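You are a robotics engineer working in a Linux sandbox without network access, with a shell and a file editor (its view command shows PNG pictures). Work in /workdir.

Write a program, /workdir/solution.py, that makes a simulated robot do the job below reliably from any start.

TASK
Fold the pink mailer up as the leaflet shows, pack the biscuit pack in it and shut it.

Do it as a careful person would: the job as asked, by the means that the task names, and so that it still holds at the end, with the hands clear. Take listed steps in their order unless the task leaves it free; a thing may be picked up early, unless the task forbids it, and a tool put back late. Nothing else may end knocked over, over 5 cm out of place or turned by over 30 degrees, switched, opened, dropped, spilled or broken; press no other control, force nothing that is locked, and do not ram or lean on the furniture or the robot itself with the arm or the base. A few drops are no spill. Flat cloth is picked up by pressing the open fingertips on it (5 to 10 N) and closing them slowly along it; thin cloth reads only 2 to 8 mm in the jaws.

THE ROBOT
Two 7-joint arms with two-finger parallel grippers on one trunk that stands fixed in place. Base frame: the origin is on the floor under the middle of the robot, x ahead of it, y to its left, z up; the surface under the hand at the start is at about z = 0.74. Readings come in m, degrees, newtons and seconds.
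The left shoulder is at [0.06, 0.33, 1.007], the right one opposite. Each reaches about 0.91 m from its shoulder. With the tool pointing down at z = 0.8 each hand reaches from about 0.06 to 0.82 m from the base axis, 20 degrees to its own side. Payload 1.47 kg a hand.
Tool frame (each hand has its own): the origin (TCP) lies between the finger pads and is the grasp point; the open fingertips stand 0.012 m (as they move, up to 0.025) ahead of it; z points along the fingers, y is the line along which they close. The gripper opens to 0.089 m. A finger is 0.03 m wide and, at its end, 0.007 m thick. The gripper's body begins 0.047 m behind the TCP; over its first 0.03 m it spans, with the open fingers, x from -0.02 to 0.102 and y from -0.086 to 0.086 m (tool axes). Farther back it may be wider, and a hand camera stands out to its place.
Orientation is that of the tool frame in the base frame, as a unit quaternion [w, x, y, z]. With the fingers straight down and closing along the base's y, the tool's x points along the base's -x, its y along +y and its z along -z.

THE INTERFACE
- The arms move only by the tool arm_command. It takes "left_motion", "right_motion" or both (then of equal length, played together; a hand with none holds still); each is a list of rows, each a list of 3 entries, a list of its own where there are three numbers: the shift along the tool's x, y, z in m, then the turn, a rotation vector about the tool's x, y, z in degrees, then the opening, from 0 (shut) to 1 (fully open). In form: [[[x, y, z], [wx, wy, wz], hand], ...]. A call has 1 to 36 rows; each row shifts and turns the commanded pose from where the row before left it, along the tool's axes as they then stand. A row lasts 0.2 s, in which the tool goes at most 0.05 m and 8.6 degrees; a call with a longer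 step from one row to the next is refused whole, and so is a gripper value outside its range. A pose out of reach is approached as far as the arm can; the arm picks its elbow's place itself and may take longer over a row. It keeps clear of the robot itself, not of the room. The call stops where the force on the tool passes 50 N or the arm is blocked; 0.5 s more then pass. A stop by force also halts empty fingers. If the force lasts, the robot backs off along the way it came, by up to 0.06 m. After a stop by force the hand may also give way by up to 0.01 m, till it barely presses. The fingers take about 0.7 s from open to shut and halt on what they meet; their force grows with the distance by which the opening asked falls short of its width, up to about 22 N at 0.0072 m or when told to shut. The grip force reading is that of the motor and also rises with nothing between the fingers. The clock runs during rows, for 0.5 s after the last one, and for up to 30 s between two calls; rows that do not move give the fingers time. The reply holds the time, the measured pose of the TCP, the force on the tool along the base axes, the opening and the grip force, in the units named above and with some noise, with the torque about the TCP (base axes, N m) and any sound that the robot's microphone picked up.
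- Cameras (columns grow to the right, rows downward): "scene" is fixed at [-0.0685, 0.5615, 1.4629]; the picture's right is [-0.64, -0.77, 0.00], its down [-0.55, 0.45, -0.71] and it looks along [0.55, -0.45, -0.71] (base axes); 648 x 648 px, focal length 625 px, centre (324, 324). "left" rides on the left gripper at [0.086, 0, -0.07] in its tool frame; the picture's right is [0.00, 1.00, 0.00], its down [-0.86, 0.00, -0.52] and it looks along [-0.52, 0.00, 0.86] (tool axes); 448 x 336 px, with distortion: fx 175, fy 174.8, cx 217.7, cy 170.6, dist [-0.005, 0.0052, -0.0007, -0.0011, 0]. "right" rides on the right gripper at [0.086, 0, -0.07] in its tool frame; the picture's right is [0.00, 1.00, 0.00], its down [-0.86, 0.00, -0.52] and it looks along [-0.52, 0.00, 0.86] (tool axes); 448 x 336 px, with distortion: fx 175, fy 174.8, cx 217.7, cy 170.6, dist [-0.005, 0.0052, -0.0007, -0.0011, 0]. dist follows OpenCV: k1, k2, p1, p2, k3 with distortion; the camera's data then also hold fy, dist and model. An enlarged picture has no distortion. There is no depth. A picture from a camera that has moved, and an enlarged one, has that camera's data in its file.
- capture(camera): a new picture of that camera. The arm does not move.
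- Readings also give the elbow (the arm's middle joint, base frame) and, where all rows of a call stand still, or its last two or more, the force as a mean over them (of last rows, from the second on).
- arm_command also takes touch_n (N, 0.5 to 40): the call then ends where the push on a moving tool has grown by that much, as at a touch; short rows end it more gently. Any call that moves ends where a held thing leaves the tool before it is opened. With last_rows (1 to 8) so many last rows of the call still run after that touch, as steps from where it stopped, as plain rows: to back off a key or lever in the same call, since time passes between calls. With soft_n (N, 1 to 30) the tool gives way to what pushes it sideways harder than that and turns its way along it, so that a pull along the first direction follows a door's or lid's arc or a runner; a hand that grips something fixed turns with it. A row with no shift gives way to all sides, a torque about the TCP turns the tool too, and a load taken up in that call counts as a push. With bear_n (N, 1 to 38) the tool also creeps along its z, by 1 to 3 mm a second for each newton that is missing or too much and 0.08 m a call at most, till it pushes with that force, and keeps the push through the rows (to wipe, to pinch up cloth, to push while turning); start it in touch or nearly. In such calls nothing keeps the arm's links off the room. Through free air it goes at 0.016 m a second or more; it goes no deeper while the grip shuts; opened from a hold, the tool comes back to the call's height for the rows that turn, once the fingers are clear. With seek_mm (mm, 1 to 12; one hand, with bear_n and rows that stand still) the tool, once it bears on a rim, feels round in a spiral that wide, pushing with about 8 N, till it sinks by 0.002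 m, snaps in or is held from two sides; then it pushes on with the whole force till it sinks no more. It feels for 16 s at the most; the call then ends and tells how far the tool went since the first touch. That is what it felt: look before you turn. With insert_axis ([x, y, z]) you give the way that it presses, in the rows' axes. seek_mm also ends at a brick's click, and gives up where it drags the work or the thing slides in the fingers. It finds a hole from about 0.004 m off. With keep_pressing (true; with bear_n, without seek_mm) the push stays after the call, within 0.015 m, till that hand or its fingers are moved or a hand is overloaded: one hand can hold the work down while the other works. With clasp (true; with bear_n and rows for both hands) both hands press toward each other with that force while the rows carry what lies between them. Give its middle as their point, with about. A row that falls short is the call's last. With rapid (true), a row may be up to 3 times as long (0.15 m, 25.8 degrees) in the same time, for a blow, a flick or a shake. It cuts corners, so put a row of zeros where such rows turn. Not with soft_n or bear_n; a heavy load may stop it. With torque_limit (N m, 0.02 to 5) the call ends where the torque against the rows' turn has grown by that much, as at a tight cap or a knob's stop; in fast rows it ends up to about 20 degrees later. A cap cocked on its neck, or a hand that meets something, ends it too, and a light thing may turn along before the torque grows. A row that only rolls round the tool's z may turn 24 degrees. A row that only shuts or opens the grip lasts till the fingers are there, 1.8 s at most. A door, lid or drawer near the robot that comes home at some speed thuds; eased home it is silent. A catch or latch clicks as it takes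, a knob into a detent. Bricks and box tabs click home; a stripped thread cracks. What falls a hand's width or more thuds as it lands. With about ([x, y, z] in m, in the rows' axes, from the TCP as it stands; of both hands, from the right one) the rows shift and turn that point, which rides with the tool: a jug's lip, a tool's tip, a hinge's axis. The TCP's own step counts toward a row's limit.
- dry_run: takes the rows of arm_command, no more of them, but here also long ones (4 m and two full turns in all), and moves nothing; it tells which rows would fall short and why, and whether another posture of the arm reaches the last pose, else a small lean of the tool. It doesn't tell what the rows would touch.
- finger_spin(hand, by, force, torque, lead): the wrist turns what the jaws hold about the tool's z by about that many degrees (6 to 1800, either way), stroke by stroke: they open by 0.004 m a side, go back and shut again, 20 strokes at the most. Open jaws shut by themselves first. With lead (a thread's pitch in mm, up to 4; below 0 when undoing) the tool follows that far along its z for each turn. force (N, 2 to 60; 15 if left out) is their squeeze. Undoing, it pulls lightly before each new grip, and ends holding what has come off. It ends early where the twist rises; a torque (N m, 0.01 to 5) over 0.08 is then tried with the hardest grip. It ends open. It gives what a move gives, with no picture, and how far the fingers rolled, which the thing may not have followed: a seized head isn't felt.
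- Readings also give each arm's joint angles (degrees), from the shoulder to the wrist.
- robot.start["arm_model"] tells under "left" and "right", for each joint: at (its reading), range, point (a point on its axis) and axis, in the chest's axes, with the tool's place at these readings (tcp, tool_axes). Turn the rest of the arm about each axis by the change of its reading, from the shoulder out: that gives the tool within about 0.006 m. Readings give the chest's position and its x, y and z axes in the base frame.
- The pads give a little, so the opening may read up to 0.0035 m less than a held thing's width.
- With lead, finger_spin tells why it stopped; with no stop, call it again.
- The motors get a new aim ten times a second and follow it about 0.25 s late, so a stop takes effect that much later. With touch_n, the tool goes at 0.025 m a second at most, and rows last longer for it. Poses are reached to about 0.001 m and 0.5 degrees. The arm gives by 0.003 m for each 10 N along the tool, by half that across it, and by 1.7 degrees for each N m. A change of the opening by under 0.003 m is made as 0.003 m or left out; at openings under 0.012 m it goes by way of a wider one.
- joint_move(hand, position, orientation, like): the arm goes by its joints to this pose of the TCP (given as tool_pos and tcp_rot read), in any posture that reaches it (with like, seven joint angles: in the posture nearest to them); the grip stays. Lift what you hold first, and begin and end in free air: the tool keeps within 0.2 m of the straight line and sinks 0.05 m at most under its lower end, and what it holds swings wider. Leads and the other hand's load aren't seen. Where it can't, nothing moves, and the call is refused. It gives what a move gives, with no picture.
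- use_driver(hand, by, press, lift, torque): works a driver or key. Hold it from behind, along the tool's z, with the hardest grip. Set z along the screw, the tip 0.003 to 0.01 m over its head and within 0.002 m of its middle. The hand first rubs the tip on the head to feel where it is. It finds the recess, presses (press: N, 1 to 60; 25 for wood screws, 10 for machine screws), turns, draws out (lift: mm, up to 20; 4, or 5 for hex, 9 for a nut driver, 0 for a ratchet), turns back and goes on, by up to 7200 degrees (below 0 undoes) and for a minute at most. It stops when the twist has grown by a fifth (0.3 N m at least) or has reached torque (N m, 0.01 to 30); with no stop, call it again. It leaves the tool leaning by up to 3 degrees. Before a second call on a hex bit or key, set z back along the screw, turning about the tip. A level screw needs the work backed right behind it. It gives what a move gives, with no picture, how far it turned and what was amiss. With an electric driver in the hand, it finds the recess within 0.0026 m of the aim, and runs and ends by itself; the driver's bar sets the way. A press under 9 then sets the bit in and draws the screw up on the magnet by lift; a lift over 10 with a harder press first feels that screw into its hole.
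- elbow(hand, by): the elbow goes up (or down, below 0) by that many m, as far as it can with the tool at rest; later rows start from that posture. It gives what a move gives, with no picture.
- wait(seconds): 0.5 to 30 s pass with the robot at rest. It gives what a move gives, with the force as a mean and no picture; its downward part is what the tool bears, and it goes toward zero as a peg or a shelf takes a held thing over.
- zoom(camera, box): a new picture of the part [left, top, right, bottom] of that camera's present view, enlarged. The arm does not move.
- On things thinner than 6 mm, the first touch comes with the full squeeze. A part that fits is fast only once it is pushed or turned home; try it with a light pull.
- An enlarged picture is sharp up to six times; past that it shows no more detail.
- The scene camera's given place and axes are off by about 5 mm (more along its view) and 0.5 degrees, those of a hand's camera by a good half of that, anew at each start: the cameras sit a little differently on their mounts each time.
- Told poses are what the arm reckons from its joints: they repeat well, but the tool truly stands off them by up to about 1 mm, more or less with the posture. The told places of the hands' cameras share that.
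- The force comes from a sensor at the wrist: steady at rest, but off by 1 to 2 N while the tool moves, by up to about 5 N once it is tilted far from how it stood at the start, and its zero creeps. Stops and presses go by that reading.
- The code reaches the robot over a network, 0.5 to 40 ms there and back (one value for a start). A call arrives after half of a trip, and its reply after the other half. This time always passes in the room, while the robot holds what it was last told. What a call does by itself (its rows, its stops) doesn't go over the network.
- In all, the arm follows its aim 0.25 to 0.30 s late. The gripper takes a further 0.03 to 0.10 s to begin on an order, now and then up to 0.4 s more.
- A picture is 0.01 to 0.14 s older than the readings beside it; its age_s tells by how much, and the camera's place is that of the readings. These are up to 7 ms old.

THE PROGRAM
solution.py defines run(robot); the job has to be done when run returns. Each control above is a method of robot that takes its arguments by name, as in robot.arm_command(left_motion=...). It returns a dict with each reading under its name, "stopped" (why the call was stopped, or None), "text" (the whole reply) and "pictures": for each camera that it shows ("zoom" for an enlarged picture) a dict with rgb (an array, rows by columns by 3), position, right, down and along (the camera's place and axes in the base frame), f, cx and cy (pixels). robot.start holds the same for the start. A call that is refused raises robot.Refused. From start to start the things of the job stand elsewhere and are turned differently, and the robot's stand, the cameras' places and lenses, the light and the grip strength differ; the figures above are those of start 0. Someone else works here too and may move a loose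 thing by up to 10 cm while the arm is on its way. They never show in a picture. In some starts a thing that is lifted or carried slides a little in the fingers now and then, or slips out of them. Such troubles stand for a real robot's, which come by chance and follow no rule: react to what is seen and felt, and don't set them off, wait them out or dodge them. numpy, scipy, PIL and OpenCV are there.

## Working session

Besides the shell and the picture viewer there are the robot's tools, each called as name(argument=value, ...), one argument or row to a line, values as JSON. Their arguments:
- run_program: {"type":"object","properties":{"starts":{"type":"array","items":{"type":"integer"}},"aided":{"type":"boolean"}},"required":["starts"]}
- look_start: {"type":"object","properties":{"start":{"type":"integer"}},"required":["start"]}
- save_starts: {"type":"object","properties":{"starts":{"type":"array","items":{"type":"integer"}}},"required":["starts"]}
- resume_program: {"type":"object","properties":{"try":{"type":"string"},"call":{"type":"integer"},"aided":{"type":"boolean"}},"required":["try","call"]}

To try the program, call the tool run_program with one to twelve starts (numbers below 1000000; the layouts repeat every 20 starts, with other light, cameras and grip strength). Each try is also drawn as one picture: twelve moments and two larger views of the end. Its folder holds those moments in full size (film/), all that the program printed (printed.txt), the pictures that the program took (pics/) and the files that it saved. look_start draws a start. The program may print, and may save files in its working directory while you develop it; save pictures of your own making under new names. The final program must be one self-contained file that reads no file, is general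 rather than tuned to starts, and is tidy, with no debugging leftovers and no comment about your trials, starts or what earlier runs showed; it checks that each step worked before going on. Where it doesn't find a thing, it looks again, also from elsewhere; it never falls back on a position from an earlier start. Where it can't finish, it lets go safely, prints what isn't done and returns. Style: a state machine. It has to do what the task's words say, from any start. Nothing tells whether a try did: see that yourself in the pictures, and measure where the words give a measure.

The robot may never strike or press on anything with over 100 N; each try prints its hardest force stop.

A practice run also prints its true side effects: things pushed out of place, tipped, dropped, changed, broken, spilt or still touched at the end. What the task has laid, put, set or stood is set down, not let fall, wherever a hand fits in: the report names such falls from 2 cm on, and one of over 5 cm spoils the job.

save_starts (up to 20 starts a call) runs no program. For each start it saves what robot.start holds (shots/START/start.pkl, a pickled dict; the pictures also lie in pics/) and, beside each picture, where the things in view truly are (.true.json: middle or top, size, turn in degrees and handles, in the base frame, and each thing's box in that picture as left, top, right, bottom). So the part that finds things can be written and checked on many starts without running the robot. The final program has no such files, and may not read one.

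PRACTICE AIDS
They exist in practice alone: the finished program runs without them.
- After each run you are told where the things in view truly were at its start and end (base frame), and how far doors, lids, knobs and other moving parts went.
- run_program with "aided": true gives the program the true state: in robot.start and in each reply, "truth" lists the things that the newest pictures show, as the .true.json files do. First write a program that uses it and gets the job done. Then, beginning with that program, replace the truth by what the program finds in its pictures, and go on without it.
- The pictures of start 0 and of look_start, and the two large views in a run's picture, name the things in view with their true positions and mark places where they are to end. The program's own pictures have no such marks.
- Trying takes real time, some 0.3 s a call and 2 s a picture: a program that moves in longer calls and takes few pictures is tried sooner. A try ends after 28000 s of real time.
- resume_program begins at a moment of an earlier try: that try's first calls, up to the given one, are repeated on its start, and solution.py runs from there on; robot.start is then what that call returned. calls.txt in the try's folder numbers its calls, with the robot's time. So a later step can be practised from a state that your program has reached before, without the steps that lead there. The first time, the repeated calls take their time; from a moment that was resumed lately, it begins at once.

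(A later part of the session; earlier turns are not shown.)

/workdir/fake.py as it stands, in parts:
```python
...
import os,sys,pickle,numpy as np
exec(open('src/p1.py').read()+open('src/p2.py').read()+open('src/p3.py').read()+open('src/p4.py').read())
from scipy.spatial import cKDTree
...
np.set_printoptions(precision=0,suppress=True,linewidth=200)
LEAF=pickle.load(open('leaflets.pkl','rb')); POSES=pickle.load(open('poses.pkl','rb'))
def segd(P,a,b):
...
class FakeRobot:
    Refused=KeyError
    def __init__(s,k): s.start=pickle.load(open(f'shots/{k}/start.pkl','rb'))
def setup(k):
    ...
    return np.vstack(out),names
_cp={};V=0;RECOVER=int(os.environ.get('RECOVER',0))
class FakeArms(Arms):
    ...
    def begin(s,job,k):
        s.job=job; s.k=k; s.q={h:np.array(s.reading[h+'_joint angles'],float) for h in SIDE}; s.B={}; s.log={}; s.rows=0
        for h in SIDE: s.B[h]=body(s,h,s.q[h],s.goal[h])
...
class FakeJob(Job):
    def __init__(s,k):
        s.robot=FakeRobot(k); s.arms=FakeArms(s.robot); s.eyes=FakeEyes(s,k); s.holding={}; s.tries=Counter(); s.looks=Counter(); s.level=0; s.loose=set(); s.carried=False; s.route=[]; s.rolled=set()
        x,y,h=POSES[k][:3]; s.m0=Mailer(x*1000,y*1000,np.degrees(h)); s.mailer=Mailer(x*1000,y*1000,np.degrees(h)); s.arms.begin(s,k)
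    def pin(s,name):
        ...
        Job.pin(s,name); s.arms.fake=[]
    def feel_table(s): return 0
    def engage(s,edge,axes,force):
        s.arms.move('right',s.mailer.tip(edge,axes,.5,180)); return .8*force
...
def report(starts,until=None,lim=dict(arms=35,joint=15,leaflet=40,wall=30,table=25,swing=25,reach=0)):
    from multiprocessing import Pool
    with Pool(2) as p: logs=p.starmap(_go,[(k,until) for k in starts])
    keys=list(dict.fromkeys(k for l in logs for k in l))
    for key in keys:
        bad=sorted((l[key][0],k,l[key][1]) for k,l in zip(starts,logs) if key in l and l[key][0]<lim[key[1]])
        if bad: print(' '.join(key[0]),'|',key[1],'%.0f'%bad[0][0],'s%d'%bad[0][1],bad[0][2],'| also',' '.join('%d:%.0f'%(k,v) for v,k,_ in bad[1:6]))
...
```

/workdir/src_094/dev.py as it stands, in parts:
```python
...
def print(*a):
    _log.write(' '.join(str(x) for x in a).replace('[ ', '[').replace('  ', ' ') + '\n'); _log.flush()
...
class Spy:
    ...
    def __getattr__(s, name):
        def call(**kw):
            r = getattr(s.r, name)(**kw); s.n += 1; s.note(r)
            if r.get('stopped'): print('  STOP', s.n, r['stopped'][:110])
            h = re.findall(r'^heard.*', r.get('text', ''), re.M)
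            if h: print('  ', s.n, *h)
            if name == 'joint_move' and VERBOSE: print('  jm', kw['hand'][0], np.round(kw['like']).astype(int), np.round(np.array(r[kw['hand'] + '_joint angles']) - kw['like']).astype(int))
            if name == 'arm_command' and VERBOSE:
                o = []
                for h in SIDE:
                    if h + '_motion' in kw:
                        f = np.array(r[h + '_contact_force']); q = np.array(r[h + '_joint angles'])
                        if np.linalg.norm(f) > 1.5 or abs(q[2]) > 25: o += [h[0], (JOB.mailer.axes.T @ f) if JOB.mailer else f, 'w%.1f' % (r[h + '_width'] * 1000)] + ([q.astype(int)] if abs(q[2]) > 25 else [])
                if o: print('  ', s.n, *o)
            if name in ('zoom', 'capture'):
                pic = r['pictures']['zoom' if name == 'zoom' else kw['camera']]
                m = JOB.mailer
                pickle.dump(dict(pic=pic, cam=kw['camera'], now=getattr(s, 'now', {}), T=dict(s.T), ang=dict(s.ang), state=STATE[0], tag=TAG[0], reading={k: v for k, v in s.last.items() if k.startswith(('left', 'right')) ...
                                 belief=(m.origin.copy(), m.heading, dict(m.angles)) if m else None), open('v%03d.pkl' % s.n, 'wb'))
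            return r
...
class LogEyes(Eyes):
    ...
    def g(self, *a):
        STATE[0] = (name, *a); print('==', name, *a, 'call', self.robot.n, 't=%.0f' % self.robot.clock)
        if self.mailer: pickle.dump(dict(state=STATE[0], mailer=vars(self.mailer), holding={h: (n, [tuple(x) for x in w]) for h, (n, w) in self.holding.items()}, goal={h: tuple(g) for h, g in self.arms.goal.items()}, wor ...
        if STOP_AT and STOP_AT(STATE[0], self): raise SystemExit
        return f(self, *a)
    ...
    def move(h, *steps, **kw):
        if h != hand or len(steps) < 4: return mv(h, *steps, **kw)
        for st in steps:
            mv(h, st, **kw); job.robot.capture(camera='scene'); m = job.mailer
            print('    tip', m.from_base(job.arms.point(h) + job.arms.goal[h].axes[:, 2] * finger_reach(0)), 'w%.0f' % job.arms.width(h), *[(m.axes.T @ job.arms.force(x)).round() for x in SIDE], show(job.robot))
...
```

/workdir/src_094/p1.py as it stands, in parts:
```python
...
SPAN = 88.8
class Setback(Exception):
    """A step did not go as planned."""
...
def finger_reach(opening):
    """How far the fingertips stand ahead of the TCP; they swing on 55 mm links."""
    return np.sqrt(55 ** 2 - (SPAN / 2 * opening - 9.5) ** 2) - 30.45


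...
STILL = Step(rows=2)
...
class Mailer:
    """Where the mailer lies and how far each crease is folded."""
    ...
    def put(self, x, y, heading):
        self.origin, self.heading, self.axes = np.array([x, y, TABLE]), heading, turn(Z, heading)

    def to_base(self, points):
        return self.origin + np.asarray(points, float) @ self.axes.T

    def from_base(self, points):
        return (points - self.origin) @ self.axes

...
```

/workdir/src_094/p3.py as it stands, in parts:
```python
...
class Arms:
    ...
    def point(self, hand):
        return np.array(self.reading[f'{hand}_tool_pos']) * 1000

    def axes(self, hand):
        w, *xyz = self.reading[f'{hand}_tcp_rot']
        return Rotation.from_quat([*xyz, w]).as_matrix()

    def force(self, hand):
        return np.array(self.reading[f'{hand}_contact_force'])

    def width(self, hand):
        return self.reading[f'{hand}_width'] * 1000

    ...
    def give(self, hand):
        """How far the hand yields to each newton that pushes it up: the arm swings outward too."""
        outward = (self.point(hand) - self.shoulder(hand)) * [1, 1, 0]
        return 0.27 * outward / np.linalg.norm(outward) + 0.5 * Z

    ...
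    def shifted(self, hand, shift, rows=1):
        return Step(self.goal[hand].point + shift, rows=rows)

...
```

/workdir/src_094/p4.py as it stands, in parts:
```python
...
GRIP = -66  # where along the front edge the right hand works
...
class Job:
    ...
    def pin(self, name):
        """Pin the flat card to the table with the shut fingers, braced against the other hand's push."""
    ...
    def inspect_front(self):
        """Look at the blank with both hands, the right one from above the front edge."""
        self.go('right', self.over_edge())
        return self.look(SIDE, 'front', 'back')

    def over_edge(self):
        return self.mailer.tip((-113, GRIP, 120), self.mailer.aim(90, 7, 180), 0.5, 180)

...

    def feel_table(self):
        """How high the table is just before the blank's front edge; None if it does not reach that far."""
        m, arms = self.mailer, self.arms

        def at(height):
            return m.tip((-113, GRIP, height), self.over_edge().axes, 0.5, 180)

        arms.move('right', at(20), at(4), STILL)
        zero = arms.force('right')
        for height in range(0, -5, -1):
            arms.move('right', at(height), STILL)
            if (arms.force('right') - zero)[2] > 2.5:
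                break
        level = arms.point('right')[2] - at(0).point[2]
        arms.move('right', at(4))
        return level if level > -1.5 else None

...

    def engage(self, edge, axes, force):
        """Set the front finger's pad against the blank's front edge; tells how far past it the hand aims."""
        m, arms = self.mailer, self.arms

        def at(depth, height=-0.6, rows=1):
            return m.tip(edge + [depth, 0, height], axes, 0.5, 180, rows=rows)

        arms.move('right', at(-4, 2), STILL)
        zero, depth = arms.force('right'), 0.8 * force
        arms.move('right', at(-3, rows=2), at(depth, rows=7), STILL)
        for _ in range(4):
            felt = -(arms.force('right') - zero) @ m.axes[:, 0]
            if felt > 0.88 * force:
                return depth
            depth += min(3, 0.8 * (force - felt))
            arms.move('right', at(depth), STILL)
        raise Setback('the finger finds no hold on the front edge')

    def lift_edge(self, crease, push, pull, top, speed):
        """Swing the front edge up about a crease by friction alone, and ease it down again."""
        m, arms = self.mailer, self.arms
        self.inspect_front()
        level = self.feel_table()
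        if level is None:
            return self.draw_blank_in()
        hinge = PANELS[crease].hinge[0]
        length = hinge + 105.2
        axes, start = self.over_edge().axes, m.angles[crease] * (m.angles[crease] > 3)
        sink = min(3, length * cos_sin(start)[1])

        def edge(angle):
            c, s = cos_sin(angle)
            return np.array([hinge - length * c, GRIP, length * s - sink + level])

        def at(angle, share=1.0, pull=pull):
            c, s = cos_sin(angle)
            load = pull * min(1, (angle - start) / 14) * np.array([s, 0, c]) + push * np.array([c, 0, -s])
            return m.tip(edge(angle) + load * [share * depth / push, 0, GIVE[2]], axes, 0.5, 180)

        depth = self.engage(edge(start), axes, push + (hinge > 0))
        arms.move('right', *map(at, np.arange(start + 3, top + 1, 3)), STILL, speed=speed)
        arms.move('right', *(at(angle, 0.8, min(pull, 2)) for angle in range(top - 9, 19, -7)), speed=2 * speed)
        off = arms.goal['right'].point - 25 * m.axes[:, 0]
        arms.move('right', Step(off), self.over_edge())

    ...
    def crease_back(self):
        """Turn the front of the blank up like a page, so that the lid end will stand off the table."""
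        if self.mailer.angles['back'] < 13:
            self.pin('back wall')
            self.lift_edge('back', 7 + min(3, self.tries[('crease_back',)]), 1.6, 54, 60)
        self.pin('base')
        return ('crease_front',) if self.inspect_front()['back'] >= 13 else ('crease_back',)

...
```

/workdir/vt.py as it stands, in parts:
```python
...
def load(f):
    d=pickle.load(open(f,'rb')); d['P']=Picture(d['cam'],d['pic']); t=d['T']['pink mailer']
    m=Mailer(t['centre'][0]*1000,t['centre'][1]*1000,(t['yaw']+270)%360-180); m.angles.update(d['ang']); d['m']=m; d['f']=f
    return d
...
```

```bash
cd /workdir && awk 'NR>=20 && NR<=108 {printf "%s:%s %.1f; ", $1, substr($4,1,1), $2-p} {p=$2}' runs/094_start229/calls.txt; echo; echo;  awk 'NR>=20 && NR<=142 {printf "%s:%s %.1f; ", $1, substr($4,1,1), $2-p} {p=$2}' runs/095_start229/calls.txt; ls runs/094_start229/pics | head -40 | tr '\n' ' '
```

```text
20:z 0.0; 21:j 3.0; 22:a 0.8; 23:a 1.9; 24:a 2.0; 25:a 1.6; 26:a 1.5; 27:j 2.8; 28:a 1.1; 29:z 0.0; 30:z 0.1; 31:a 2.9; 32:a 1.1; 33:a 1.2; 34:a 0.8; 35:a 1.1; 36:a 2.8; 37:a 4.6; 38:a 1.5; 39:a 1.2; 40:a 1.7; 41:a 1.8; 42:a 2.0; 43:a 1.5; 44:a 1.6; 45:a 1.6; 46:a 1.5; 47:a 1.6; 48:z 0.0; 49:z 0.0; 50:z 1.1; 51:z 0.0; 52:a 2.8; 53:a 1.2; 54:a 1.2; 55:a 0.7; 56:a 1.2; 57:a 2.7; 58:a 4.0; 59:a 1.2; 60:a 1.5; 61:a 1.7; 62:a 2.2; 63:a 2.0; 64:a 1.5; 65:z 0.0; 66:z 0.1; 67:a 2.9; 68:a 2.1; 69:a 2.0; 70:a 1.6; 71:a 1.5; 72:a 1.6; 73:z 0.0; 74:z 0.0; 75:a 2.8; 76:a 1.2; 77:a 1.1; 78:a 1.2; 79:a 1.2; 80:a 0.7; 81:a 1.2; 82:a 2.0; 83:a 1.7; 84:a 2.2; 85:a 2.0; 86:a 1.5; 87:a 1.6; 88:j 0.9; 89:a 0.8; 90:z 0.0; 91:z 0.0; 92:a 4.1; 93:a 2.1; 94:a 2.0; 95:a 1.6; 96:a 1.5; 97:a 1.6; 98:a 1.5; 99:z 0.1; 100:z 0.0; 101:a 2.8; 102:a 1.2; 103:a 0.7; 104:a 1.2; 105:a 3.3; 106:a 1.0; 107:a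 2.5; 108:j 2.6; 

20:z 0.0; 21:j 3.0; 22:a 0.7; 23:a 2.0; 24:a 2.0; 25:a 1.5; 26:a 1.6; 27:a 1.5; 28:j 2.6; 29:a 1.2; 30:z 0.0; 31:z 0.0; 32:a 2.9; 33:a 1.2; 34:a 1.1; 35:a 1.2; 36:a 0.9; 37:a 1.2; 38:a 2.7; 39:a 4.6; 40:a 1.7; 41:a 1.3; 42:a 1.8; 43:a 1.7; 44:a 2.0; 45:a 1.6; 46:a 1.5; 47:a 1.6; 48:a 1.6; 49:a 1.5; 50:z 0.0; 51:z 0.1; 52:a 2.8; 53:a 1.8; 54:a 1.9; 55:a 1.6; 56:a 1.6; 57:a 1.5; 58:a 1.6; 59:z 0.0; 60:z 0.0; 61:a 2.9; 62:a 1.1; 63:a 0.8; 64:a 1.2; 65:a 2.7; 66:a 4.6; 67:a 1.5; 68:a 1.2; 69:a 1.8; 70:a 1.7; 71:a 2.0; 72:a 1.6; 73:a 1.5; 74:a 1.6; 75:z 0.0; 76:z 0.0; 77:a 2.9; 78:a 1.8; 79:a 1.9; 80:a 1.6; 81:a 1.5; 82:z 0.1; 83:z 0.0; 84:a 2.8; 85:a 1.2; 86:a 1.2; 87:a 1.1; 88:a 1.2; 89:a 0.8; 90:a 1.3; 91:a 1.9; 92:a 1.8; 93:a 1.8; 94:a 1.9; 95:a 1.6; 96:a 1.6; 97:a 1.5; 98:j 1.0; 99:a 0.8; 100:z 0.0; 101:z 0.0; 102:a 3.8; 103:a 1.7; 104:a 2.0; 105:a 1.6; 106:a 1.5; 107:a 1.6; 108:z 0.0; 109:z 0.1; 110:a 2.8; 111:a 1.2; 112:a 0.7; 113:a 1.2; 114:a 2.8; 115:a 4.5; 116:a 1.6; 117:a 1.2; 118:a 1.7; 119:a 1.8; 120:a 1.9; 121:a 1.6; 122:a 1.6; 123:a 1.5; 124:a 1.6; 125:z 0.0; 126:z 0.0; 127:z 1.1; 128:z 0.0; 129:a 2.9; 130:a 1.2; 131:a 0.7; 132:a 1.2; 133:a 2.8; 134:a 3.9; 135:a 1.2; 136:a 1.4; 137:a 1.7; 138:a 2.2; 139:a 2.0; 140:a 1.5; 141:z 0.0; 142:z 0.1; 000_left.json 000_left.png 000_right.json 000_right.png 000_scene.json 000_scene.png 001_zoom.json 001_zoom.png 002_zoom.json 002_zoom.png 003_zoom.json 003_zoom.png 009_zoom.json 009_zoom.png 013_zoom.json 013_zoom.png 017_zoom.json 017_zoom.png 020_zoom.json 020_zoom.png 024_zoom.json 024_zoom.png 035_zoom.json 035_zoom.png 036_zoom.json 036_zoom.png 059_zoom.json 059_zoom.png 060_zoom.json 060_zoom.png 061_zoom.json 061_zoom.png 062_zoom.json 062_zoom.png 080_zoom.json 080_zoom.png 081_zoom.json 081_zoom.png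 090_zoom.json 090_zoom.png 
```

```bash
cd /workdir && cat > solution.py <<'E'
import numpy as np
def run(robot):
    s = robot.start
    print(s.get('text', '')[:900])
    for cam in ('scene', 'left', 'right'):
        r = robot.capture(camera=cam)
    t = r.get('truth'); t = t['things'] if isinstance(t, dict) else t
E
```

```text
(no output)
```

resume_program(
  try="094_start229",
  call=105,
  aided=true,
)

```text
start 229: the program ran to its end; ended at 157 s after 3 calls; force stops 0; side effects: mailer is still touched; mailer front is still touched; picture: runs/096_start229/film.png
truly, at the start (base frame, m): pink mailer middle [0.309, 0.113, 0.741], turned -87.0 degrees; biscuit pack middle [0.44, -0.208, 0.75], turned -22.0 degrees; pink mailer inside top [0.313, 0.114, 0.743], turned -87.0 degrees; pink mailer left lid wing middle [0.461, 0.222, 0.741], turned to 0.0 degrees (shut 90.0, open 0.0); pink mailer left back ear middle [0.381, 0.23, 0.741], turned to 0.0 degrees (shut 90.0, open 0.0); pink mailer lid middle [0.466, 0.121, 0.741], turned to -0.0 degrees (shut 90.0, open 0.0); pink mailer tuck flap middle [0.539, 0.125, 0.741], turned to -0.0 degrees (shut 90.0, open 0.0); pink mailer back wall middle [0.388, 0.117, 0.741], turned to -0.0 degrees (shut 90.0, open 0.0); pink mailer left outer wall middle [0.303, 0.233, 0.741], turned to -0.0 degrees (shut 90.0, open 0.0); pink mailer left wall top middle [0.302, 0.263, 0.741], turned to 0.0 degrees (shut 90.0, open 0.0); pink mailer left inner wall middle [0.3, 0.292, 0.741], turned to 0.0 degrees (shut 90.0, open 0.0); pink mailer right lid wing middle [0.472, 0.02, 0.741], turned to 0.0 degrees (shut 90.0, open 0.0); pink mailer right inner wall middle [0.319, -0.066, 0.741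], turned to 0.0 degrees (shut 90.0, open 0.0); pink mailer right back ear middle [0.393, 0.005, 0.741], turned to 0.0 degrees (shut 90.0, open 0.0); pink mailer right wall top middle [0.317, -0.036, 0.741], turned to 0.0 degrees (shut 90.0, open 0.0); pink mailer right outer wall middle [0.316, -0.006, 0.741], turned to -0.0 degrees (shut 90.0, open 0.0)
truly, at the end (base frame, m): pink mailer middle [0.318, 0.113, 0.741], turned -87.0 degrees; biscuit pack middle [0.44, -0.208, 0.75], turned -22.0 degrees; pink mailer inside top [0.322, 0.113, 0.743], turned -87.0 degrees; pink mailer right front ear middle [0.247, -0.004, 0.742], turned to 0.0 degrees (shut 90.0, open 0.0); pink mailer front wall middle [0.24, 0.108, 0.742], turned to -0.0 degrees (shut 90.0, open 0.0); pink mailer back wall middle [0.396, 0.117, 0.75], turned to 18.3 degrees (shut 90.0, open 0.0); pink mailer right outer wall middle [0.325, -0.007, 0.742], turned to 0.3 degrees (shut 90.0, open 0.0); pink mailer right back ear middle [0.401, 0.004, 0.75], turned to 0.5 degrees (shut 90.0, open 0.0); pink mailer right wall top middle [0.327, -0.037, 0.742], turned to -0.0 degrees (shut 90.0, open 0.0); pink mailer lid middle [0.469, 0.121, 0.774], turned to -0.1 degrees (shut 90.0, open 0.0); pink mailer right inner wall middle [0.328, -0.066, 0.742], turned to -0.0 degrees (shut 90.0, open 0.0); pink mailer right lid wing middle [0.476, 0.02, 0.774], turned to 0.3 degrees (shut 90.0, open 0.0); pink mailer left outer wall middle [0.312, 0.233, 0.742], turned to 0.1 degrees (shut 90.0, open 0.0); pink mailer left front ear middle [0.235, 0.221, 0.742], turned to 0.2 degrees (shut 90.0, open 0.0); pink mailer left wall top middle [0.31, 0.262, 0.742], turned to -0.0 degrees (shut 90.0, open 0.0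); pink mailer tuck flap middle [0.539, 0.125, 0.797], turned to -0.0 degrees (shut 90.0, open 0.0)
truly, parts that move: pink mailer left lid wing turns from 90 (shut) to 0 (open) degrees: 0 at the start, 0 to 0 on the way, 0 at the end; pink mailer left back ear turns from 90 (shut) to 0 (open) degrees: 0 at the start, 0 to 0.1 on the way, 0 at the end; pink mailer lid turns from 90 (shut) to 0 (open) degrees: -0 at the start, -0.1 to 0.2 on the way, -0.1 at the end; pink mailer tuck flap turns from 90 (shut) to 0 (open) degrees: -0 at the start, -0 to -0 on the way, -0 at the end; pink mailer back wall turns from 90 (shut) to 0 (open) degrees: -0 at the start, -0 to 50.7 on the way, 18.3 at the end; pink mailer left outer wall turns from 90 (shut) to 0 (open) degrees: -0 at the start, -0 to 2.7 on the way, 0.1 at the end; pink mailer left wall top turns from 90 (shut) to 0 (open) degrees: 0 at the start, 0 to 0 on the way, -0 at the end; pink mailer left inner wall turns from 90 (shut) to 0 (open) degrees: 0 at the start, 0 to 0 on the way, -0 at the end
clock: 156.7
left_tool_pos: [0.3444, 0.0698, 0.7638]
left_tcp_rot: [0.331, 0.902, -0.263, -0.085]
left_contact_force: [6.0, -3.3, 24.1]
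left_mean force: [5.85, -3.43, 24.24]
left_wrist_torque: [0.07, 0.16, -0.15]
left_width: 0.0
left_gripper_force: 22.9
left_joint angles: [17.5, 15.5, 7.8, 140.9, 58.6, 45.9, -57.7]
left_elbow: [0.18, 0.2839, 1.275]
right_tool_pos: [0.238, 0.0433, 0.7662]
right_tcp_rot: [0.036, 0.685, 0.727, 0.039]
right_contact_force: [-16.0, -0.9, 4.9]
right_mean force: [-16.16, -1.05, 5.29]
right_wrist_torque: [0.01, 0.4, -0.02]
right_width: 0.0473
right_gripper_force: 8.1
right_joint angles: [63.5, 11.3, 1.8, 143.0, -14.4, 23.6, -15.0]
right_elbow: [0.1071, -0.2318, 1.2841]
right joints allow a turn about the tool's z of: [240.0, -170.0]
chest position: [-0.0005, -0.0001, 1.007]
chest axes: [[1.0, 0.0, 0.0005], [0.0, 1.0, 0.0001], [-0.0005, -0.0001, 1.0]]
```

resume_program(
  try="094_start229",
  call=106,
  aided=true,
)

```text
start 229: the program ran to its end; ended at 158 s after 3 calls; force stops 1, the hardest at 50 N; side effects: mailer is still touched; picture: runs/097_start229/film.png
truly, at the start (base frame, m): pink mailer middle [0.309, 0.113, 0.741], turned -87.0 degrees; biscuit pack middle [0.44, -0.208, 0.75], turned -22.0 degrees; pink mailer inside top [0.313, 0.114, 0.743], turned -87.0 degrees; pink mailer left lid wing middle [0.461, 0.222, 0.741], turned to 0.0 degrees (shut 90.0, open 0.0); pink mailer left back ear middle [0.381, 0.23, 0.741], turned to 0.0 degrees (shut 90.0, open 0.0); pink mailer lid middle [0.466, 0.121, 0.741], turned to -0.0 degrees (shut 90.0, open 0.0); pink mailer tuck flap middle [0.539, 0.125, 0.741], turned to -0.0 degrees (shut 90.0, open 0.0); pink mailer back wall middle [0.388, 0.117, 0.741], turned to -0.0 degrees (shut 90.0, open 0.0); pink mailer left outer wall middle [0.303, 0.233, 0.741], turned to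 -0.0 degrees (shut 90.0, open 0.0); pink mailer left wall top middle [0.302, 0.263, 0.741], turned to 0.0 degrees (shut 90.0, open 0.0); pink mailer left inner wall middle [0.3, 0.292, 0.741], turned to 0.0 degrees (shut 90.0, open 0.0); pink mailer right lid wing middle [0.472, 0.02, 0.741], turned to 0.0 degrees (shut 90.0, open 0.0); pink mailer right inner wall middle [0.319, -0.066, 0.741], turned to 0.0 degrees (shut 90.0, open 0.0); pink mailer right back ear middle [0.393, 0.005, 0.741], turned to 0.0 degrees (shut 90.0, open 0.0); pink mailer right wall top middle [0.317, -0.036, 0.741], turned to 0.0 degrees (shut 90.0, open 0.0); pink mailer right outer wall middle [0.316, -0.006, 0.741], turned to -0.0 degrees (shut 90.0, open 0.0)
truly, at the end (base frame, m): pink mailer middle [0.321, 0.113, 0.741], turned -86.0 degrees; biscuit pack middle [0.44, -0.208, 0.75], turned -22.0 degrees; pink mailer inside top [0.325, 0.114, 0.743], turned -86.0 degrees; pink mailer right front ear middle [0.251, -0.005, 0.742], turned to 0.0 degrees (shut 90.0, open 0.0); pink mailer front wall middle [0.242, 0.108, 0.742], turned to -0.0 degrees (shut 90.0, open 0.0); pink mailer back wall middle [0.398, 0.119, 0.75], turned to 18.3 degrees (shut 90.0, open 0.0); pink mailer right outer wall middle [0.329, -0.006, 0.742], turned to 0.1 degrees (shut 90.0, open 0.0); pink mailer right back ear middle [0.405, 0.006, 0.75], turned to 0.5 degrees (shut 90.0, open 0.0); pink mailer right wall top middle [0.331, -0.036, 0.742], turned to -0.0 degrees (shut 90.0, open 0.0); pink mailer lid middle [0.472, 0.124, 0.774], turned to -0.2 degrees (shut 90.0, open 0.0); pink mailer right inner wall middle [0.333, -0.065, 0.742], turned to -0.0 degrees (shut 90.0, open 0.0); pink mailer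 right lid wing middle [0.479, 0.023, 0.774], turned to 0.3 degrees (shut 90.0, open 0.0); pink mailer left outer wall middle [0.312, 0.233, 0.742], turned to 0.5 degrees (shut 90.0, open 0.0); pink mailer left front ear middle [0.235, 0.22, 0.742], turned to 0.4 degrees (shut 90.0, open 0.0); pink mailer left wall top middle [0.31, 0.263, 0.742], turned to -0.0 degrees (shut 90.0, open 0.0); pink mailer tuck flap middle [0.541, 0.129, 0.797], turned to -0.0 degrees (shut 90.0, open 0.0)
truly, parts that move: pink mailer left lid wing turns from 90 (shut) to 0 (open) degrees: 0 at the start, 0 to 0 on the way, 0 at the end; pink mailer left back ear turns from 90 (shut) to 0 (open) degrees: 0 at the start, 0 to 0 on the way, 0 at the end; pink mailer lid turns from 90 (shut) to 0 (open) degrees: -0 at the start, -0.2 to -0 on the way, -0.2 at the end; pink mailer tuck flap turns from 90 (shut) to 0 (open) degrees: -0 at the start, -0 to -0 on the way, -0 at the end; pink mailer back wall turns from 90 (shut) to 0 (open) degrees: -0 at the start, -0 to 18.3 on the way, 18.3 at the end; pink mailer left outer wall turns from 90 (shut) to 0 (open) degrees: -0 at the start, -0 to 0.5 on the way, 0.5 at the end; pink mailer left wall top turns from 90 (shut) to 0 (open) degrees: 0 at the start, 0 to 0 on the way, -0 at the end; pink mailer left inner wall turns from 90 (shut) to 0 (open) degrees: 0 at the start, 0 to 0 on the way, 0 at the end
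clock: 157.7
left_tool_pos: [0.3449, 0.0704, 0.7642]
left_tcp_rot: [0.333, 0.902, -0.262, -0.085]
left_contact_force: [0.4, -2.6, 0.7]
left_wrist_torque: [0.14, 0.25, -0.19]
left_width: 0.0
left_gripper_force: 0.2
left_joint angles: [17.4, 15.4, 7.8, 141.0, 58.6, 46.0, -57.7]
left_elbow: [0.1799, 0.2849, 1.2761]
right_tool_pos: [0.2393, 0.0424, 0.7672]
right_tcp_rot: [0.038, 0.685, 0.727, 0.04]
right_contact_force: [-0.1, 0.5, 0.6]
right_wrist_torque: [-0.08, -0.03, -0.01]
right_width: 0.0445
right_gripper_force: 0.0
right_joint angles: [63.5, 11.0, 1.6, 143.1, -14.7, 23.6, -14.9]
right_elbow: [0.1071, -0.233, 1.2849]
right joints allow a turn about the tool's z of: [240.0, -170.0]
chest position: [0.0, 0.0, 1.007]
chest axes: [[1.0, 0.0, 0.0], [0.0, 1.0, 0.0], [0.0, 0.0, 1.0]]
stops so far: 1, the hardest at 50 N
stopped in row 3 (left hand): the force on the tool passed its limit at 50
```

```bash
cd /workdir && export OMP_NUM_THREADS=1 && cat > h9.py <<'E'
def HOOK(job):
    arms = job.arms; pl = arms.play; le = job.lift_edge; ft = job.feel_table
    def play(tracks, **k):
        stop = pl(tracks, **k)
        if ON[0] and 'right' in tracks:
            m = job.mailer; h = 'right'; g = arms.goal[h]
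            def tip(p, R, w): return p + R[:, 2] * finger_reach(g.opening) - R[:, 1] * np.sign(R[:, 1] @ m.axes[:, 0]) * w / 2
            t = tip(arms.point(h), arms.axes(h), arms.width(h))
            print('    ', job.robot.n, 'goal', m.from_base(tip(g.point, g.axes, g.opening * SPAN)), 'tip', m.from_base(t), 'x%.1f w%.1f' % (t[0], arms.width(h)), m.axes.T @ arms.force(h), 'L', m.axes.T @ arms.force('left'))
        return stop
    def p(*a):
        ON[0] = 1
        try: return le(*a)
        finally: ON[0] = 0
    def feel(*a):
        l = ft(*a); print('    level', l and round(l, 2)); return l
    arms.play = play; job.lift_edge = p; job.feel_table = feel
ON = [0]
E
./B "$(cat h9.py)" 'STOP_AT=lambda s,j: s[0]=="fold_front"'
```

```text
(no output)
```

run_program(
  starts=[229],
  aided=true,
)

```text
start 229: the program ran to its end; ended at 210 s after 139 calls; force stops 0; side effects: mailer is still touched; picture: runs/098_start229/film.png
truly, at the start (base frame, m): pink mailer middle [0.309, 0.113, 0.741], turned -87.0 degrees; biscuit pack middle [0.44, -0.208, 0.75], turned -22.0 degrees; pink mailer inside top [0.313, 0.114, 0.743], turned -87.0 degrees; pink mailer left lid wing middle [0.461, 0.222, 0.741], turned to 0.0 degrees (shut 90.0, open 0.0); pink mailer left back ear middle [0.381, 0.23, 0.741], turned to 0.0 degrees (shut 90.0, open 0.0); pink mailer lid middle [0.466, 0.121, 0.741], turned to -0.0 degrees (shut 90.0, open 0.0); pink mailer tuck flap middle [0.539, 0.125, 0.741], turned to -0.0 degrees (shut 90.0, open 0.0); pink mailer back wall middle [0.388, 0.117, 0.741], turned to -0.0 degrees (shut 90.0, open 0.0); pink mailer left outer wall middle [0.303, 0.233, 0.741], turned to -0.0 degrees (shut 90.0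, open 0.0); pink mailer left wall top middle [0.302, 0.263, 0.741], turned to 0.0 degrees (shut 90.0, open 0.0); pink mailer left inner wall middle [0.3, 0.292, 0.741], turned to 0.0 degrees (shut 90.0, open 0.0); pink mailer right lid wing middle [0.472, 0.02, 0.741], turned to 0.0 degrees (shut 90.0, open 0.0); pink mailer right inner wall middle [0.319, -0.066, 0.741], turned to 0.0 degrees (shut 90.0, open 0.0); pink mailer right back ear middle [0.393, 0.005, 0.741], turned to 0.0 degrees (shut 90.0, open 0.0); pink mailer right wall top middle [0.317, -0.036, 0.741], turned to 0.0 degrees (shut 90.0, open 0.0); pink mailer right outer wall middle [0.316, -0.006, 0.741], turned to -0.0 degrees (shut 90.0, open 0.0)
truly, at the end (base frame, m): pink mailer middle [0.317, 0.114, 0.741], turned -86.0 degrees; biscuit pack middle [0.44, -0.208, 0.75], turned -22.0 degrees; pink mailer inside top [0.321, 0.114, 0.743], turned -86.0 degrees; pink mailer left outer wall middle [0.31, 0.233, 0.742], turned to 0.1 degrees (shut 90.0, open 0.0); pink mailer left back ear middle [0.386, 0.231, 0.749], turned to 0.0 degrees (shut 90.0, open 0.0); pink mailer left wall top middle [0.308, 0.263, 0.742], turned to -0.0 degrees (shut 90.0, open 0.0); pink mailer back wall middle [0.395, 0.118, 0.75], turned to 18.0 degrees (shut 90.0, open 0.0); pink mailer left inner wall middle [0.306, 0.292, 0.742], turned to -0.0 degrees (shut 90.0, open 0.0); pink mailer left front ear middle [0.234, 0.221, 0.749], turned to 0.3 degrees (shut 90.0, open 0.0); pink mailer left lid wing middle [0.463, 0.224, 0.774], turned to 0.0 degrees (shut 90.0, open 0.0); pink mailer front wall middle [0.24, 0.109, 0.75], turned to 17.8 degrees (shut 90.0, open 0.0); pink mailer right front ear middle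 [0.248, -0.004, 0.75], turned to 0.9 degrees (shut 90.0, open 0.0); pink mailer lid middle [0.468, 0.123, 0.774], turned to -0.1 degrees (shut 90.0, open 0.0); pink mailer right outer wall middle [0.324, -0.006, 0.742], turned to 0.2 degrees (shut 90.0, open 0.0); pink mailer right wall top middle [0.326, -0.036, 0.742], turned to -0.0 degrees (shut 90.0, open 0.0); pink mailer right back ear middle [0.4, 0.006, 0.749], turned to 0.5 degrees (shut 90.0, open 0.0)
truly, parts that move: pink mailer left lid wing turns from 90 (shut) to 0 (open) degrees: 0 at the start, 0 to 0 on the way, 0 at the end; pink mailer left back ear turns from 90 (shut) to 0 (open) degrees: 0 at the start, 0 to 0.1 on the way, 0 at the end; pink mailer lid turns from 90 (shut) to 0 (open) degrees: -0 at the start, -0.1 to 0.2 on the way, -0.1 at the end; pink mailer tuck flap turns from 90 (shut) to 0 (open) degrees: -0 at the start, -0 to -0 on the way, -0 at the end; pink mailer back wall turns from 90 (shut) to 0 (open) degrees: -0 at the start, -0 to 50 on the way, 18 at the end; pink mailer left outer wall turns from 90 (shut) to 0 (open) degrees: -0 at the start, -0 to 2.8 on the way, 0.1 at the end; pink mailer left wall top turns from 90 (shut) to 0 (open) degrees: 0 at the start, 0 to 0 on the way, -0 at the end; pink mailer left inner wall turns from 90 (shut) to 0 (open) degrees: 0 at the start, 0 to 0 on the way, -0 at the end
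```

```bash
cd /workdir && cut -c1-190 $(ls -d runs/*_start229 | tail -1)/log.txt
```

```text
 search True 3 309 113 3 e[-1.  0.2 -0.2] 2365/109 
== survey call 3 t=0
 calib 309 113 3 e[0.2 1.6 -0.6] 2365/109 
== crease_back call 20 t=30
   29 goal [-113. -66. 120.] tip [-113.1 -66.  120.4] x198.9 w44.7 [-0.4 -0.1 0.3] L [4.4 -3.9 23.4]
 look 31 309 113 3 e[0.6 0. -0.6] 1136/396 F=-0+0 B=0-0
   32 goal [-113. -66.  4.] tip [-113.6 -66.   4. ] x198.8 w44.7 [-0.3 0.1 0.3] L [4.3 -3.8 23.3]
   33 goal [-113. -66.  0.] tip [-113.6 -66.2  0.7] x198.9 w45.2 [-1.  1.1 2. ] L [4.2 -3.9 23.4]
   34 goal [-113. -66.  -1.] tip [-115.9 -66.3  -1. ] x196.5 w45.5 [-4.1 0.8 2.6] L [4.3 -3.8 23. ]
   35 goal [-113. -66.  -2.] tip [-116.2 -66.2  -1.4] x196.3 w45.5 [-4.6 0.1 4. ] L [4.3 -3.6 23.1]
   36 goal [-113. -66.  4.] tip [-113.3 -66.7  3.6] x199.1 w44.7 [-0.2 0.  0. ] L [4.2 -3.4 23.7]
  level -1.5
   37 goal [-109.2 -66.   0.5] tip [-110.  -65.8  1.1] x202.4 w45.2 [-1. -0.3 2.9] L [4.2 -3.8 23.3]
   38 goal [-98. -66.  -2.1] tip [-104.8 -65.   0.6] x207.6 w46.7 [-9.6 -1.6 10. ] L [4.7 -3.6 23. ]
   39 goal [-34.8 -66. 123.6] tip [-41. -64.6 126.5] x271.3 w46.7 [-8.9 -0.9 8.4] L [5.4 -3.8 22.6]
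   40 goal [-85.8 -66.  61.8] tip [-91.4 -65.5 62.3] x221.0 w46.5 [-7.6 0.9 3. ] L [5. -3.9 22.7]
   41 goal [-113. -66. 120.] tip [-113.6 -66.4 119.9] x198.8 w44.7 [-0.3 -0.1 0.6] L [4.7 -3.8 22.9]
 look 49 309 113 3 e[-0.6 0.2 -0.5] 1234/395 F=1-0 B=18-0
== crease_front call 49 t=75
 look 51 309 113 3 e[-0.7 0.1 -0.5] 1230/402 F=1-0 B=18-0
   52 goal [-113. -66.  4.] tip [-113.8 -66.2  3.9] x197.5 w44.7 [0.  0.2 -0.3] L [5.2 -3.3 25.4]
   53 goal [-113. -66.  0.] tip [-114.4 -65.6  0.1] x196.9 w45.2 [-1.1 1.1 0.6] L [5.3 -3.4 25.6]
   54 goal [-113. -66.  -1.] tip [-114.3 -65.6  0. ] x197.0 w45.5 [-2.8 0.6 2.7] L [5.3 -3.3 25.4]
   55 goal [-113. -66.  4.] tip [-112.9 -65.6  3.7] x198.3 w44.7 [-0.3 0.1 0.4] L [5. -3.3 25.6]
  level 0.0
   56 goal [-109.2 -66.   2. ] tip [-108.9 -65.8  2.1] x202.4 w44.7 [-0.2 0.1 0.1] L [5.1 -3.3 25.5]
   57 goal [-94.8 -66.  -0.6] tip [-110.2 -65.7  0.1] x201.0 w48.5 [-21.6 -1.8  9.4] L [5.5 -3.3 25. ]
   58 goal [-79.8 -66.  34.6] tip [-80.2 -66.3 34.9] x231.0 w44.5 [-0.2 0.3 0. ] L [4.9 -3.1 25.6]
   59 goal [-93.2 -66.  18.4] tip [-93.5 -65.4 18.2] x217.7 w44.5 [-0.3 0.4 0.3] L [4.6 -2.9 25.7]
   60 goal [-113. -66. 120.] tip [-114.  -66.4 119.5] x197.3 w44.5 [0. 0.1 0.3] L [4.5 -2.8 25.5]
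 look 67 307 114 3 e[-0.1 -0.3 -0.7] 1272/521 F=0+0 B=18-0
== crease_front call 67 t=102
 look 74 307 114 3 e[0.1 -0.2 -0.6] 1237/398 F=0+0 B=18+0
   75 goal [-113. -66.  4.] tip [-113.4 -66.   4.1] x196.7 w44.5 [-0.3 0.3 0.1] L [4.4 -3.3 23.7]
   76 goal [-113. -66.  0.] tip [-113.6 -66.1  0.3] x196.5 w44.5 [-0.2 0.2 0.3] L [4.6 -3. 23.8]
   77 goal [-113. -66.  -1.] tip [-113.4 -65.7  -0. ] x196.6 w44.7 [-1.5 -0.9 2.8] L [4.5 -3.1 23.9]
   78 goal [-113. -66.  4.] tip [-113.4 -65.7  4. ] x196.7 w44.5 [-0.3 0.4 0.1] L [4.4 -3. 23.9]
  level -0.1
   79 goal [-109.2 -66.   1.9] tip [-109.7 -65.6  1.7] x200.4 w44.5 [-0.6 0.3 -0.1] L [4.4 -3.2 23.9]
   80 goal [-94. -66.  -0.7] tip [-108.7 -65.7  0.1] x201.3 w48.8 [-21.3 -1.8  9.2] L [4.9 -3. 23.3]
   81 goal [-79.2 -66.  34.2] tip [-80.1 -65.7 34.7] x229.9 w44.5 [-0.2 0.3 0. ] L [4.2 -3. 24. ]
   82 goal [-92.6 -66.  18.1] tip [-93.3 -65.5 18. ] x216.7 w44.5 [-0.3 0.4 -0.1] L [4.1 -3. 24.3]
   83 goal [-113. -66. 120.] tip [-114.1 -66.  120.8] x196.0 w44.5 [-0.1 0.5 0.2] L [4.1 -3.1 23.9]
 look 89 307 115 3 e[-1. -0.9 -0.6] 1319/494 F=0+0 B=18-0
== crease_front call 89 t=136
 look 98 307 115 3 e[-0.7 -0.7 -0.6] 1249/396 F=0+0 B=18-0
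   99 goal [-113. -66.  4.] tip [-113.3 -66.4  4.4] x195.9 w44.5 [-0.6 0.2 0.3] L [5.8 -3.7 25.1]
   100 goal [-113. -66.  0.] tip [-113.4 -66.   0.3] x195.8 w44.5 [-0.2 0.5 0.3] L [5.8 -3.4 25.1]
   101 goal [-113. -66.  -1.] tip [-113.4 -66.3  -0.7] x195.8 w44.5 [-0.2 0.4 0.4] L [5.8 -3.3 25.2]
   102 goal [-113. -66.  -2.] tip [-113.6 -66.2  -1.4] x195.6 w44.5 [-0.2 0.2 0.4] L [5.8 -3.4 25.4]
   103 goal [-113. -66.  -3.] tip [-112.9 -65.7  -2. ] x196.3 w44.5 [-0.5 0.2 0.9] L [4.9 -2. 26. ]
   104 goal [-113. -66.  -4.] tip [-113.  -65.6  -2.2] x196.1 w44.7 [-0.3 0.1 2.5] L [5. -1.7 25.9]
   105 goal [-113. -66.  4.] tip [-113.7 -66.5  4.2] x195.5 w44.5 [-0.3 0.5 0.1] L [4.7 -2. 26. ]
  level None
   106 goal [-113. -66. 120.] tip [-113.5 -66.2 121.1] x195.7 w44.5 [-0.3 0.4 0.3] L [5.1 -1.8 25.9]
 look 117 318 113 3 e[-0.8 -0.5 -0.4] 1358/542 F=0-0 B=18-0
== crease_front call 117 t=174
 look 125 318 113 3 e[-0.6 -0. -0.3] 1220/425 F=0-1 B=18-0
   126 goal [-113. -66.  4.] tip [-113.  -66.   3.9] x207.5 w44.5 [-0.1 0.2 0.6] L [5.7 -4. 24.9]
   127 goal [-113. -66.  0.] tip [-113.5 -65.9  1.2] x207.0 w44.7 [-0.7 -1.2 4. ] L [5.7 -3.7 24.9]
   128 goal [-113. -66.  4.] tip [-113.5 -66.1  4. ] x207.0 w44.5 [-0.8 0.2 0.3] L [5.7 -3.9 24.8]
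  level 1.2
   129 goal [-109.2 -66.   3.2] tip [-109.4 -66.   2.9] x211.1 w44.5 [-0.5 0.5 0.5] L [5.8 -4. 25.2]
   130 goal [-93.2 -66.  0.6] tip [-104.4 -65.4  0.8] x216.1 w47.5 [-15.8 -0.6  4.5] L [5.8 -3.8 24.4]
   131 goal [-78.6 -66.  35.2] tip [-89.2 -66.  35.6] x231.3 w47.5 [-14.7 -2.1  7.3] L [7.5 -3.5 23.2]
   132 goal [-92. -66.  19.3] tip [-99.3 -66.4 19.3] x221.3 w46.7 [-10.8 -1.3  3.6] L [7.3 -3.2 23.5]
   133 goal [-113. -66. 120.] tip [-114.1 -66.4 119.4] x206.5 w44.5 [0.2 0.2 -0.1] L [7. -3.4 23.5]
 look 139 317 114 4 e[-0.5 -0.9 -1.1] 1267/514 F=18-1 B=18-0
== fold_front call 139 t=210
end t=210 317 114 4 t0 B=18 F=18
```

```bash
cd /workdir && export OMP_NUM_THREADS=1 && python - <<'E'
s = open('src/p4.py').read()
a = s.index('    def feel_table(self):'); b = s.index('    def engage(self, edge')
s = s[:a] + '''    def feel_table(self, u, opening):
        """How high the table is at a spot before the blank; None if it does not reach that far."""
        m, arms = self.mailer, self.arms

        def at(height):
            return m.tip((u, GRIP, height), self.over_edge().axes, opening, 180)

        arms.move('right', at(20), at(4), STILL)
        zero, level = arms.force('right'), None
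        for height in range(0, -5, -1):
            arms.move('right', at(height), STILL)
            if (arms.force('right') - zero)[2] > 2.5:
                level = arms.point('right')[2] - at(0).point[2]
                break
        arms.move('right', at(4))
        return level

    def draw_blank_in(self):
        """Slide the blank away from the table's edge with the hand that pins it."""
        m, arms = self.mailer, self.arms
        before, eased = arms.point('left'), 14 * arms.give('left')
        arms.move('right', self.over_edge())
        arms.move('left', arms.shifted('left', eased), arms.shifted('left', eased + 18 * m.axes[:, 0]), STILL, speed=30)
        shift = (arms.point('left') - before) * [1, 1, 0]
        self.holding['left'] = 'blank', [step._replace(point=step.point + shift) for step in self.holding['left'][1]]
        m.put(*(m.origin + shift)[:2], m.heading)

    def find_footing(self, pin):
        """Pin the blank where a finger has room to stand on the table before it; tells the table's height."""
        for _ in range(4):
            self.pin(pin)
            self.inspect_front()
            level = None if self.feel_table(-126, 0.8) is None else self.feel_table(-113, 0.5)
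            if level is not None:
                return level
            self.draw_blank_in()
        raise Setback("the blank lies too near the table's edge")

''' + s[b:]
s = s.replace('''    def lift_edge(self, crease, push, pull, top, speed):''', '''    def lift_edge(self, crease, pin, push, pull, top, speed):''')
s = s.replace('''        self.inspect_front()
        level = self.feel_table()
        if level is None:
            return self.draw_blank_in()
        hinge''', '''        level = self.find_footing(pin)
        hinge''')
s = s.replace('''            self.pin('back wall')
            self.lift_edge('back', 7 + min(3, self.tries[('crease_back',)]), 1.6, 54, 60)''', '''            self.lift_edge('back', 'back wall', 7 + min(2, self.tries[('crease_back',)]), 1.6, 54, 60)''')
s = s.replace('''            self.pin('base')
            self.lift_edge('front', 12 + min(3, self.tries[('crease_front',)]), 4.7, 45, 30)''', '''            self.lift_edge('front', 'base', 12 + min(2, self.tries[('crease_front',)]), 4.7, 45, 30)''')
open('src/p4.py', 'w').write(s)
f = open('fake.py').read()
f = f.replace("    def feel_table(s): return 0\n", """    def feel_table(s,u,o):
        s.arms.move('right',s.mailer.tip((u,GRIP,0),s.over_edge().axes,o,180)); return 0
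""")
f = f.replace("s.mailer=Mailer(x*1000,y*1000,np.degrees(h)); s.arms.begin(s,k)", "s.mailer=Mailer(x*1000+SHIFT*np.cos(h),y*1000+SHIFT*np.sin(h),np.degrees(h)); s.arms.begin(s,k)")
f = f.replace("_cp={};V=0;", "_cp={};V=0;SHIFT=float(os.environ.get('SHIFT',0));")
open('fake.py', 'w').write(f)
E
cat > t5.py <<'E'
from fake import *
report(list(range(20)),'carry',dict(arms=25,joint=13,leaflet=30,wall=10,table=20,swing=24,reach=0))
E
python t5.py; echo ---; SHIFT=24 python t5.py
```

```text
survey | wall -33 s7 r.arm1 x174 z1319 q[ 105.  -35.  -78.   99.  -36.   83. -145.] SW survey:414 0.1 | also 
fold_back | leaflet 24 s5 l.knuckle fold_back:478 | also 4:25 11:26 12:30
---
survey | wall -32 s7 r.arm1 x172 z1321 q[ 105.  -34.  -78.   99.  -36.   83. -145.] SW survey:414 0.1 | also 
fold_back | joint 0 s16 l.q4 fold_back:487 | also 
fold_back | leaflet -4 s16 l.arm5 SW fold_back:488 0.1 | also 5:3 4:5 11:5 12:10 13:16
fold_back | table -4 s16 l SW fold_back:488 0.1 | also 
fold_back | reach -8878 s16 l fold_back:487 | also 3:-255
fold_back | swing 1 s16 l.finger/left inner SW fold_back:488 0.1 | also 
```

```bash
cd /workdir && export OMP_NUM_THREADS=1 && cat > gaps.py <<'E'
import pickle, numpy as np, cv2
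exec(open('src/p1.py').read())
POSES = pickle.load(open('poses.pkl', 'rb')); tiles = []
for k in range(20):
    st = pickle.load(open(f'shots/{k}/start.pkl', 'rb')); d = st['pictures']['scene']
    x, y, h = POSES[k][:3]; m = Mailer(x * 1000, y * 1000, np.degrees(h))
    u, v = np.meshgrid(np.arange(-165, -85, 1 / 3), np.arange(-20, -110, -.5))
    P = m.to_base(np.stack([u, v, 0 * u], -1)) - np.array(d['position']) * 1000
    c = P @ np.transpose([d['right'], d['down'], d['along']]); px = (c[..., :2] / c[..., 2:] * d['f'] + [d['cx'] - .5, d['cy'] - .5]).astype(np.float32)
    t = cv2.remap(np.ascontiguousarray(d['rgb'][..., ::-1]), px, None, cv2.INTER_CUBIC)
    for uu in range(-155, -100, 10): cv2.line(t, (int((uu + 165) * 3), 88), (int((uu + 165) * 3), 96), (0, 255, 0), 1)
    cv2.putText(t, str(k), (3, 18), 0, .6, (255, 255, 255), 2); tiles.append(t)
cv2.imwrite('v/a.png', np.vstack([np.hstack(tiles[i:i + 5]) for i in range(0, 20, 5)]))
E
python gaps.py
```

```text
(no output)
```

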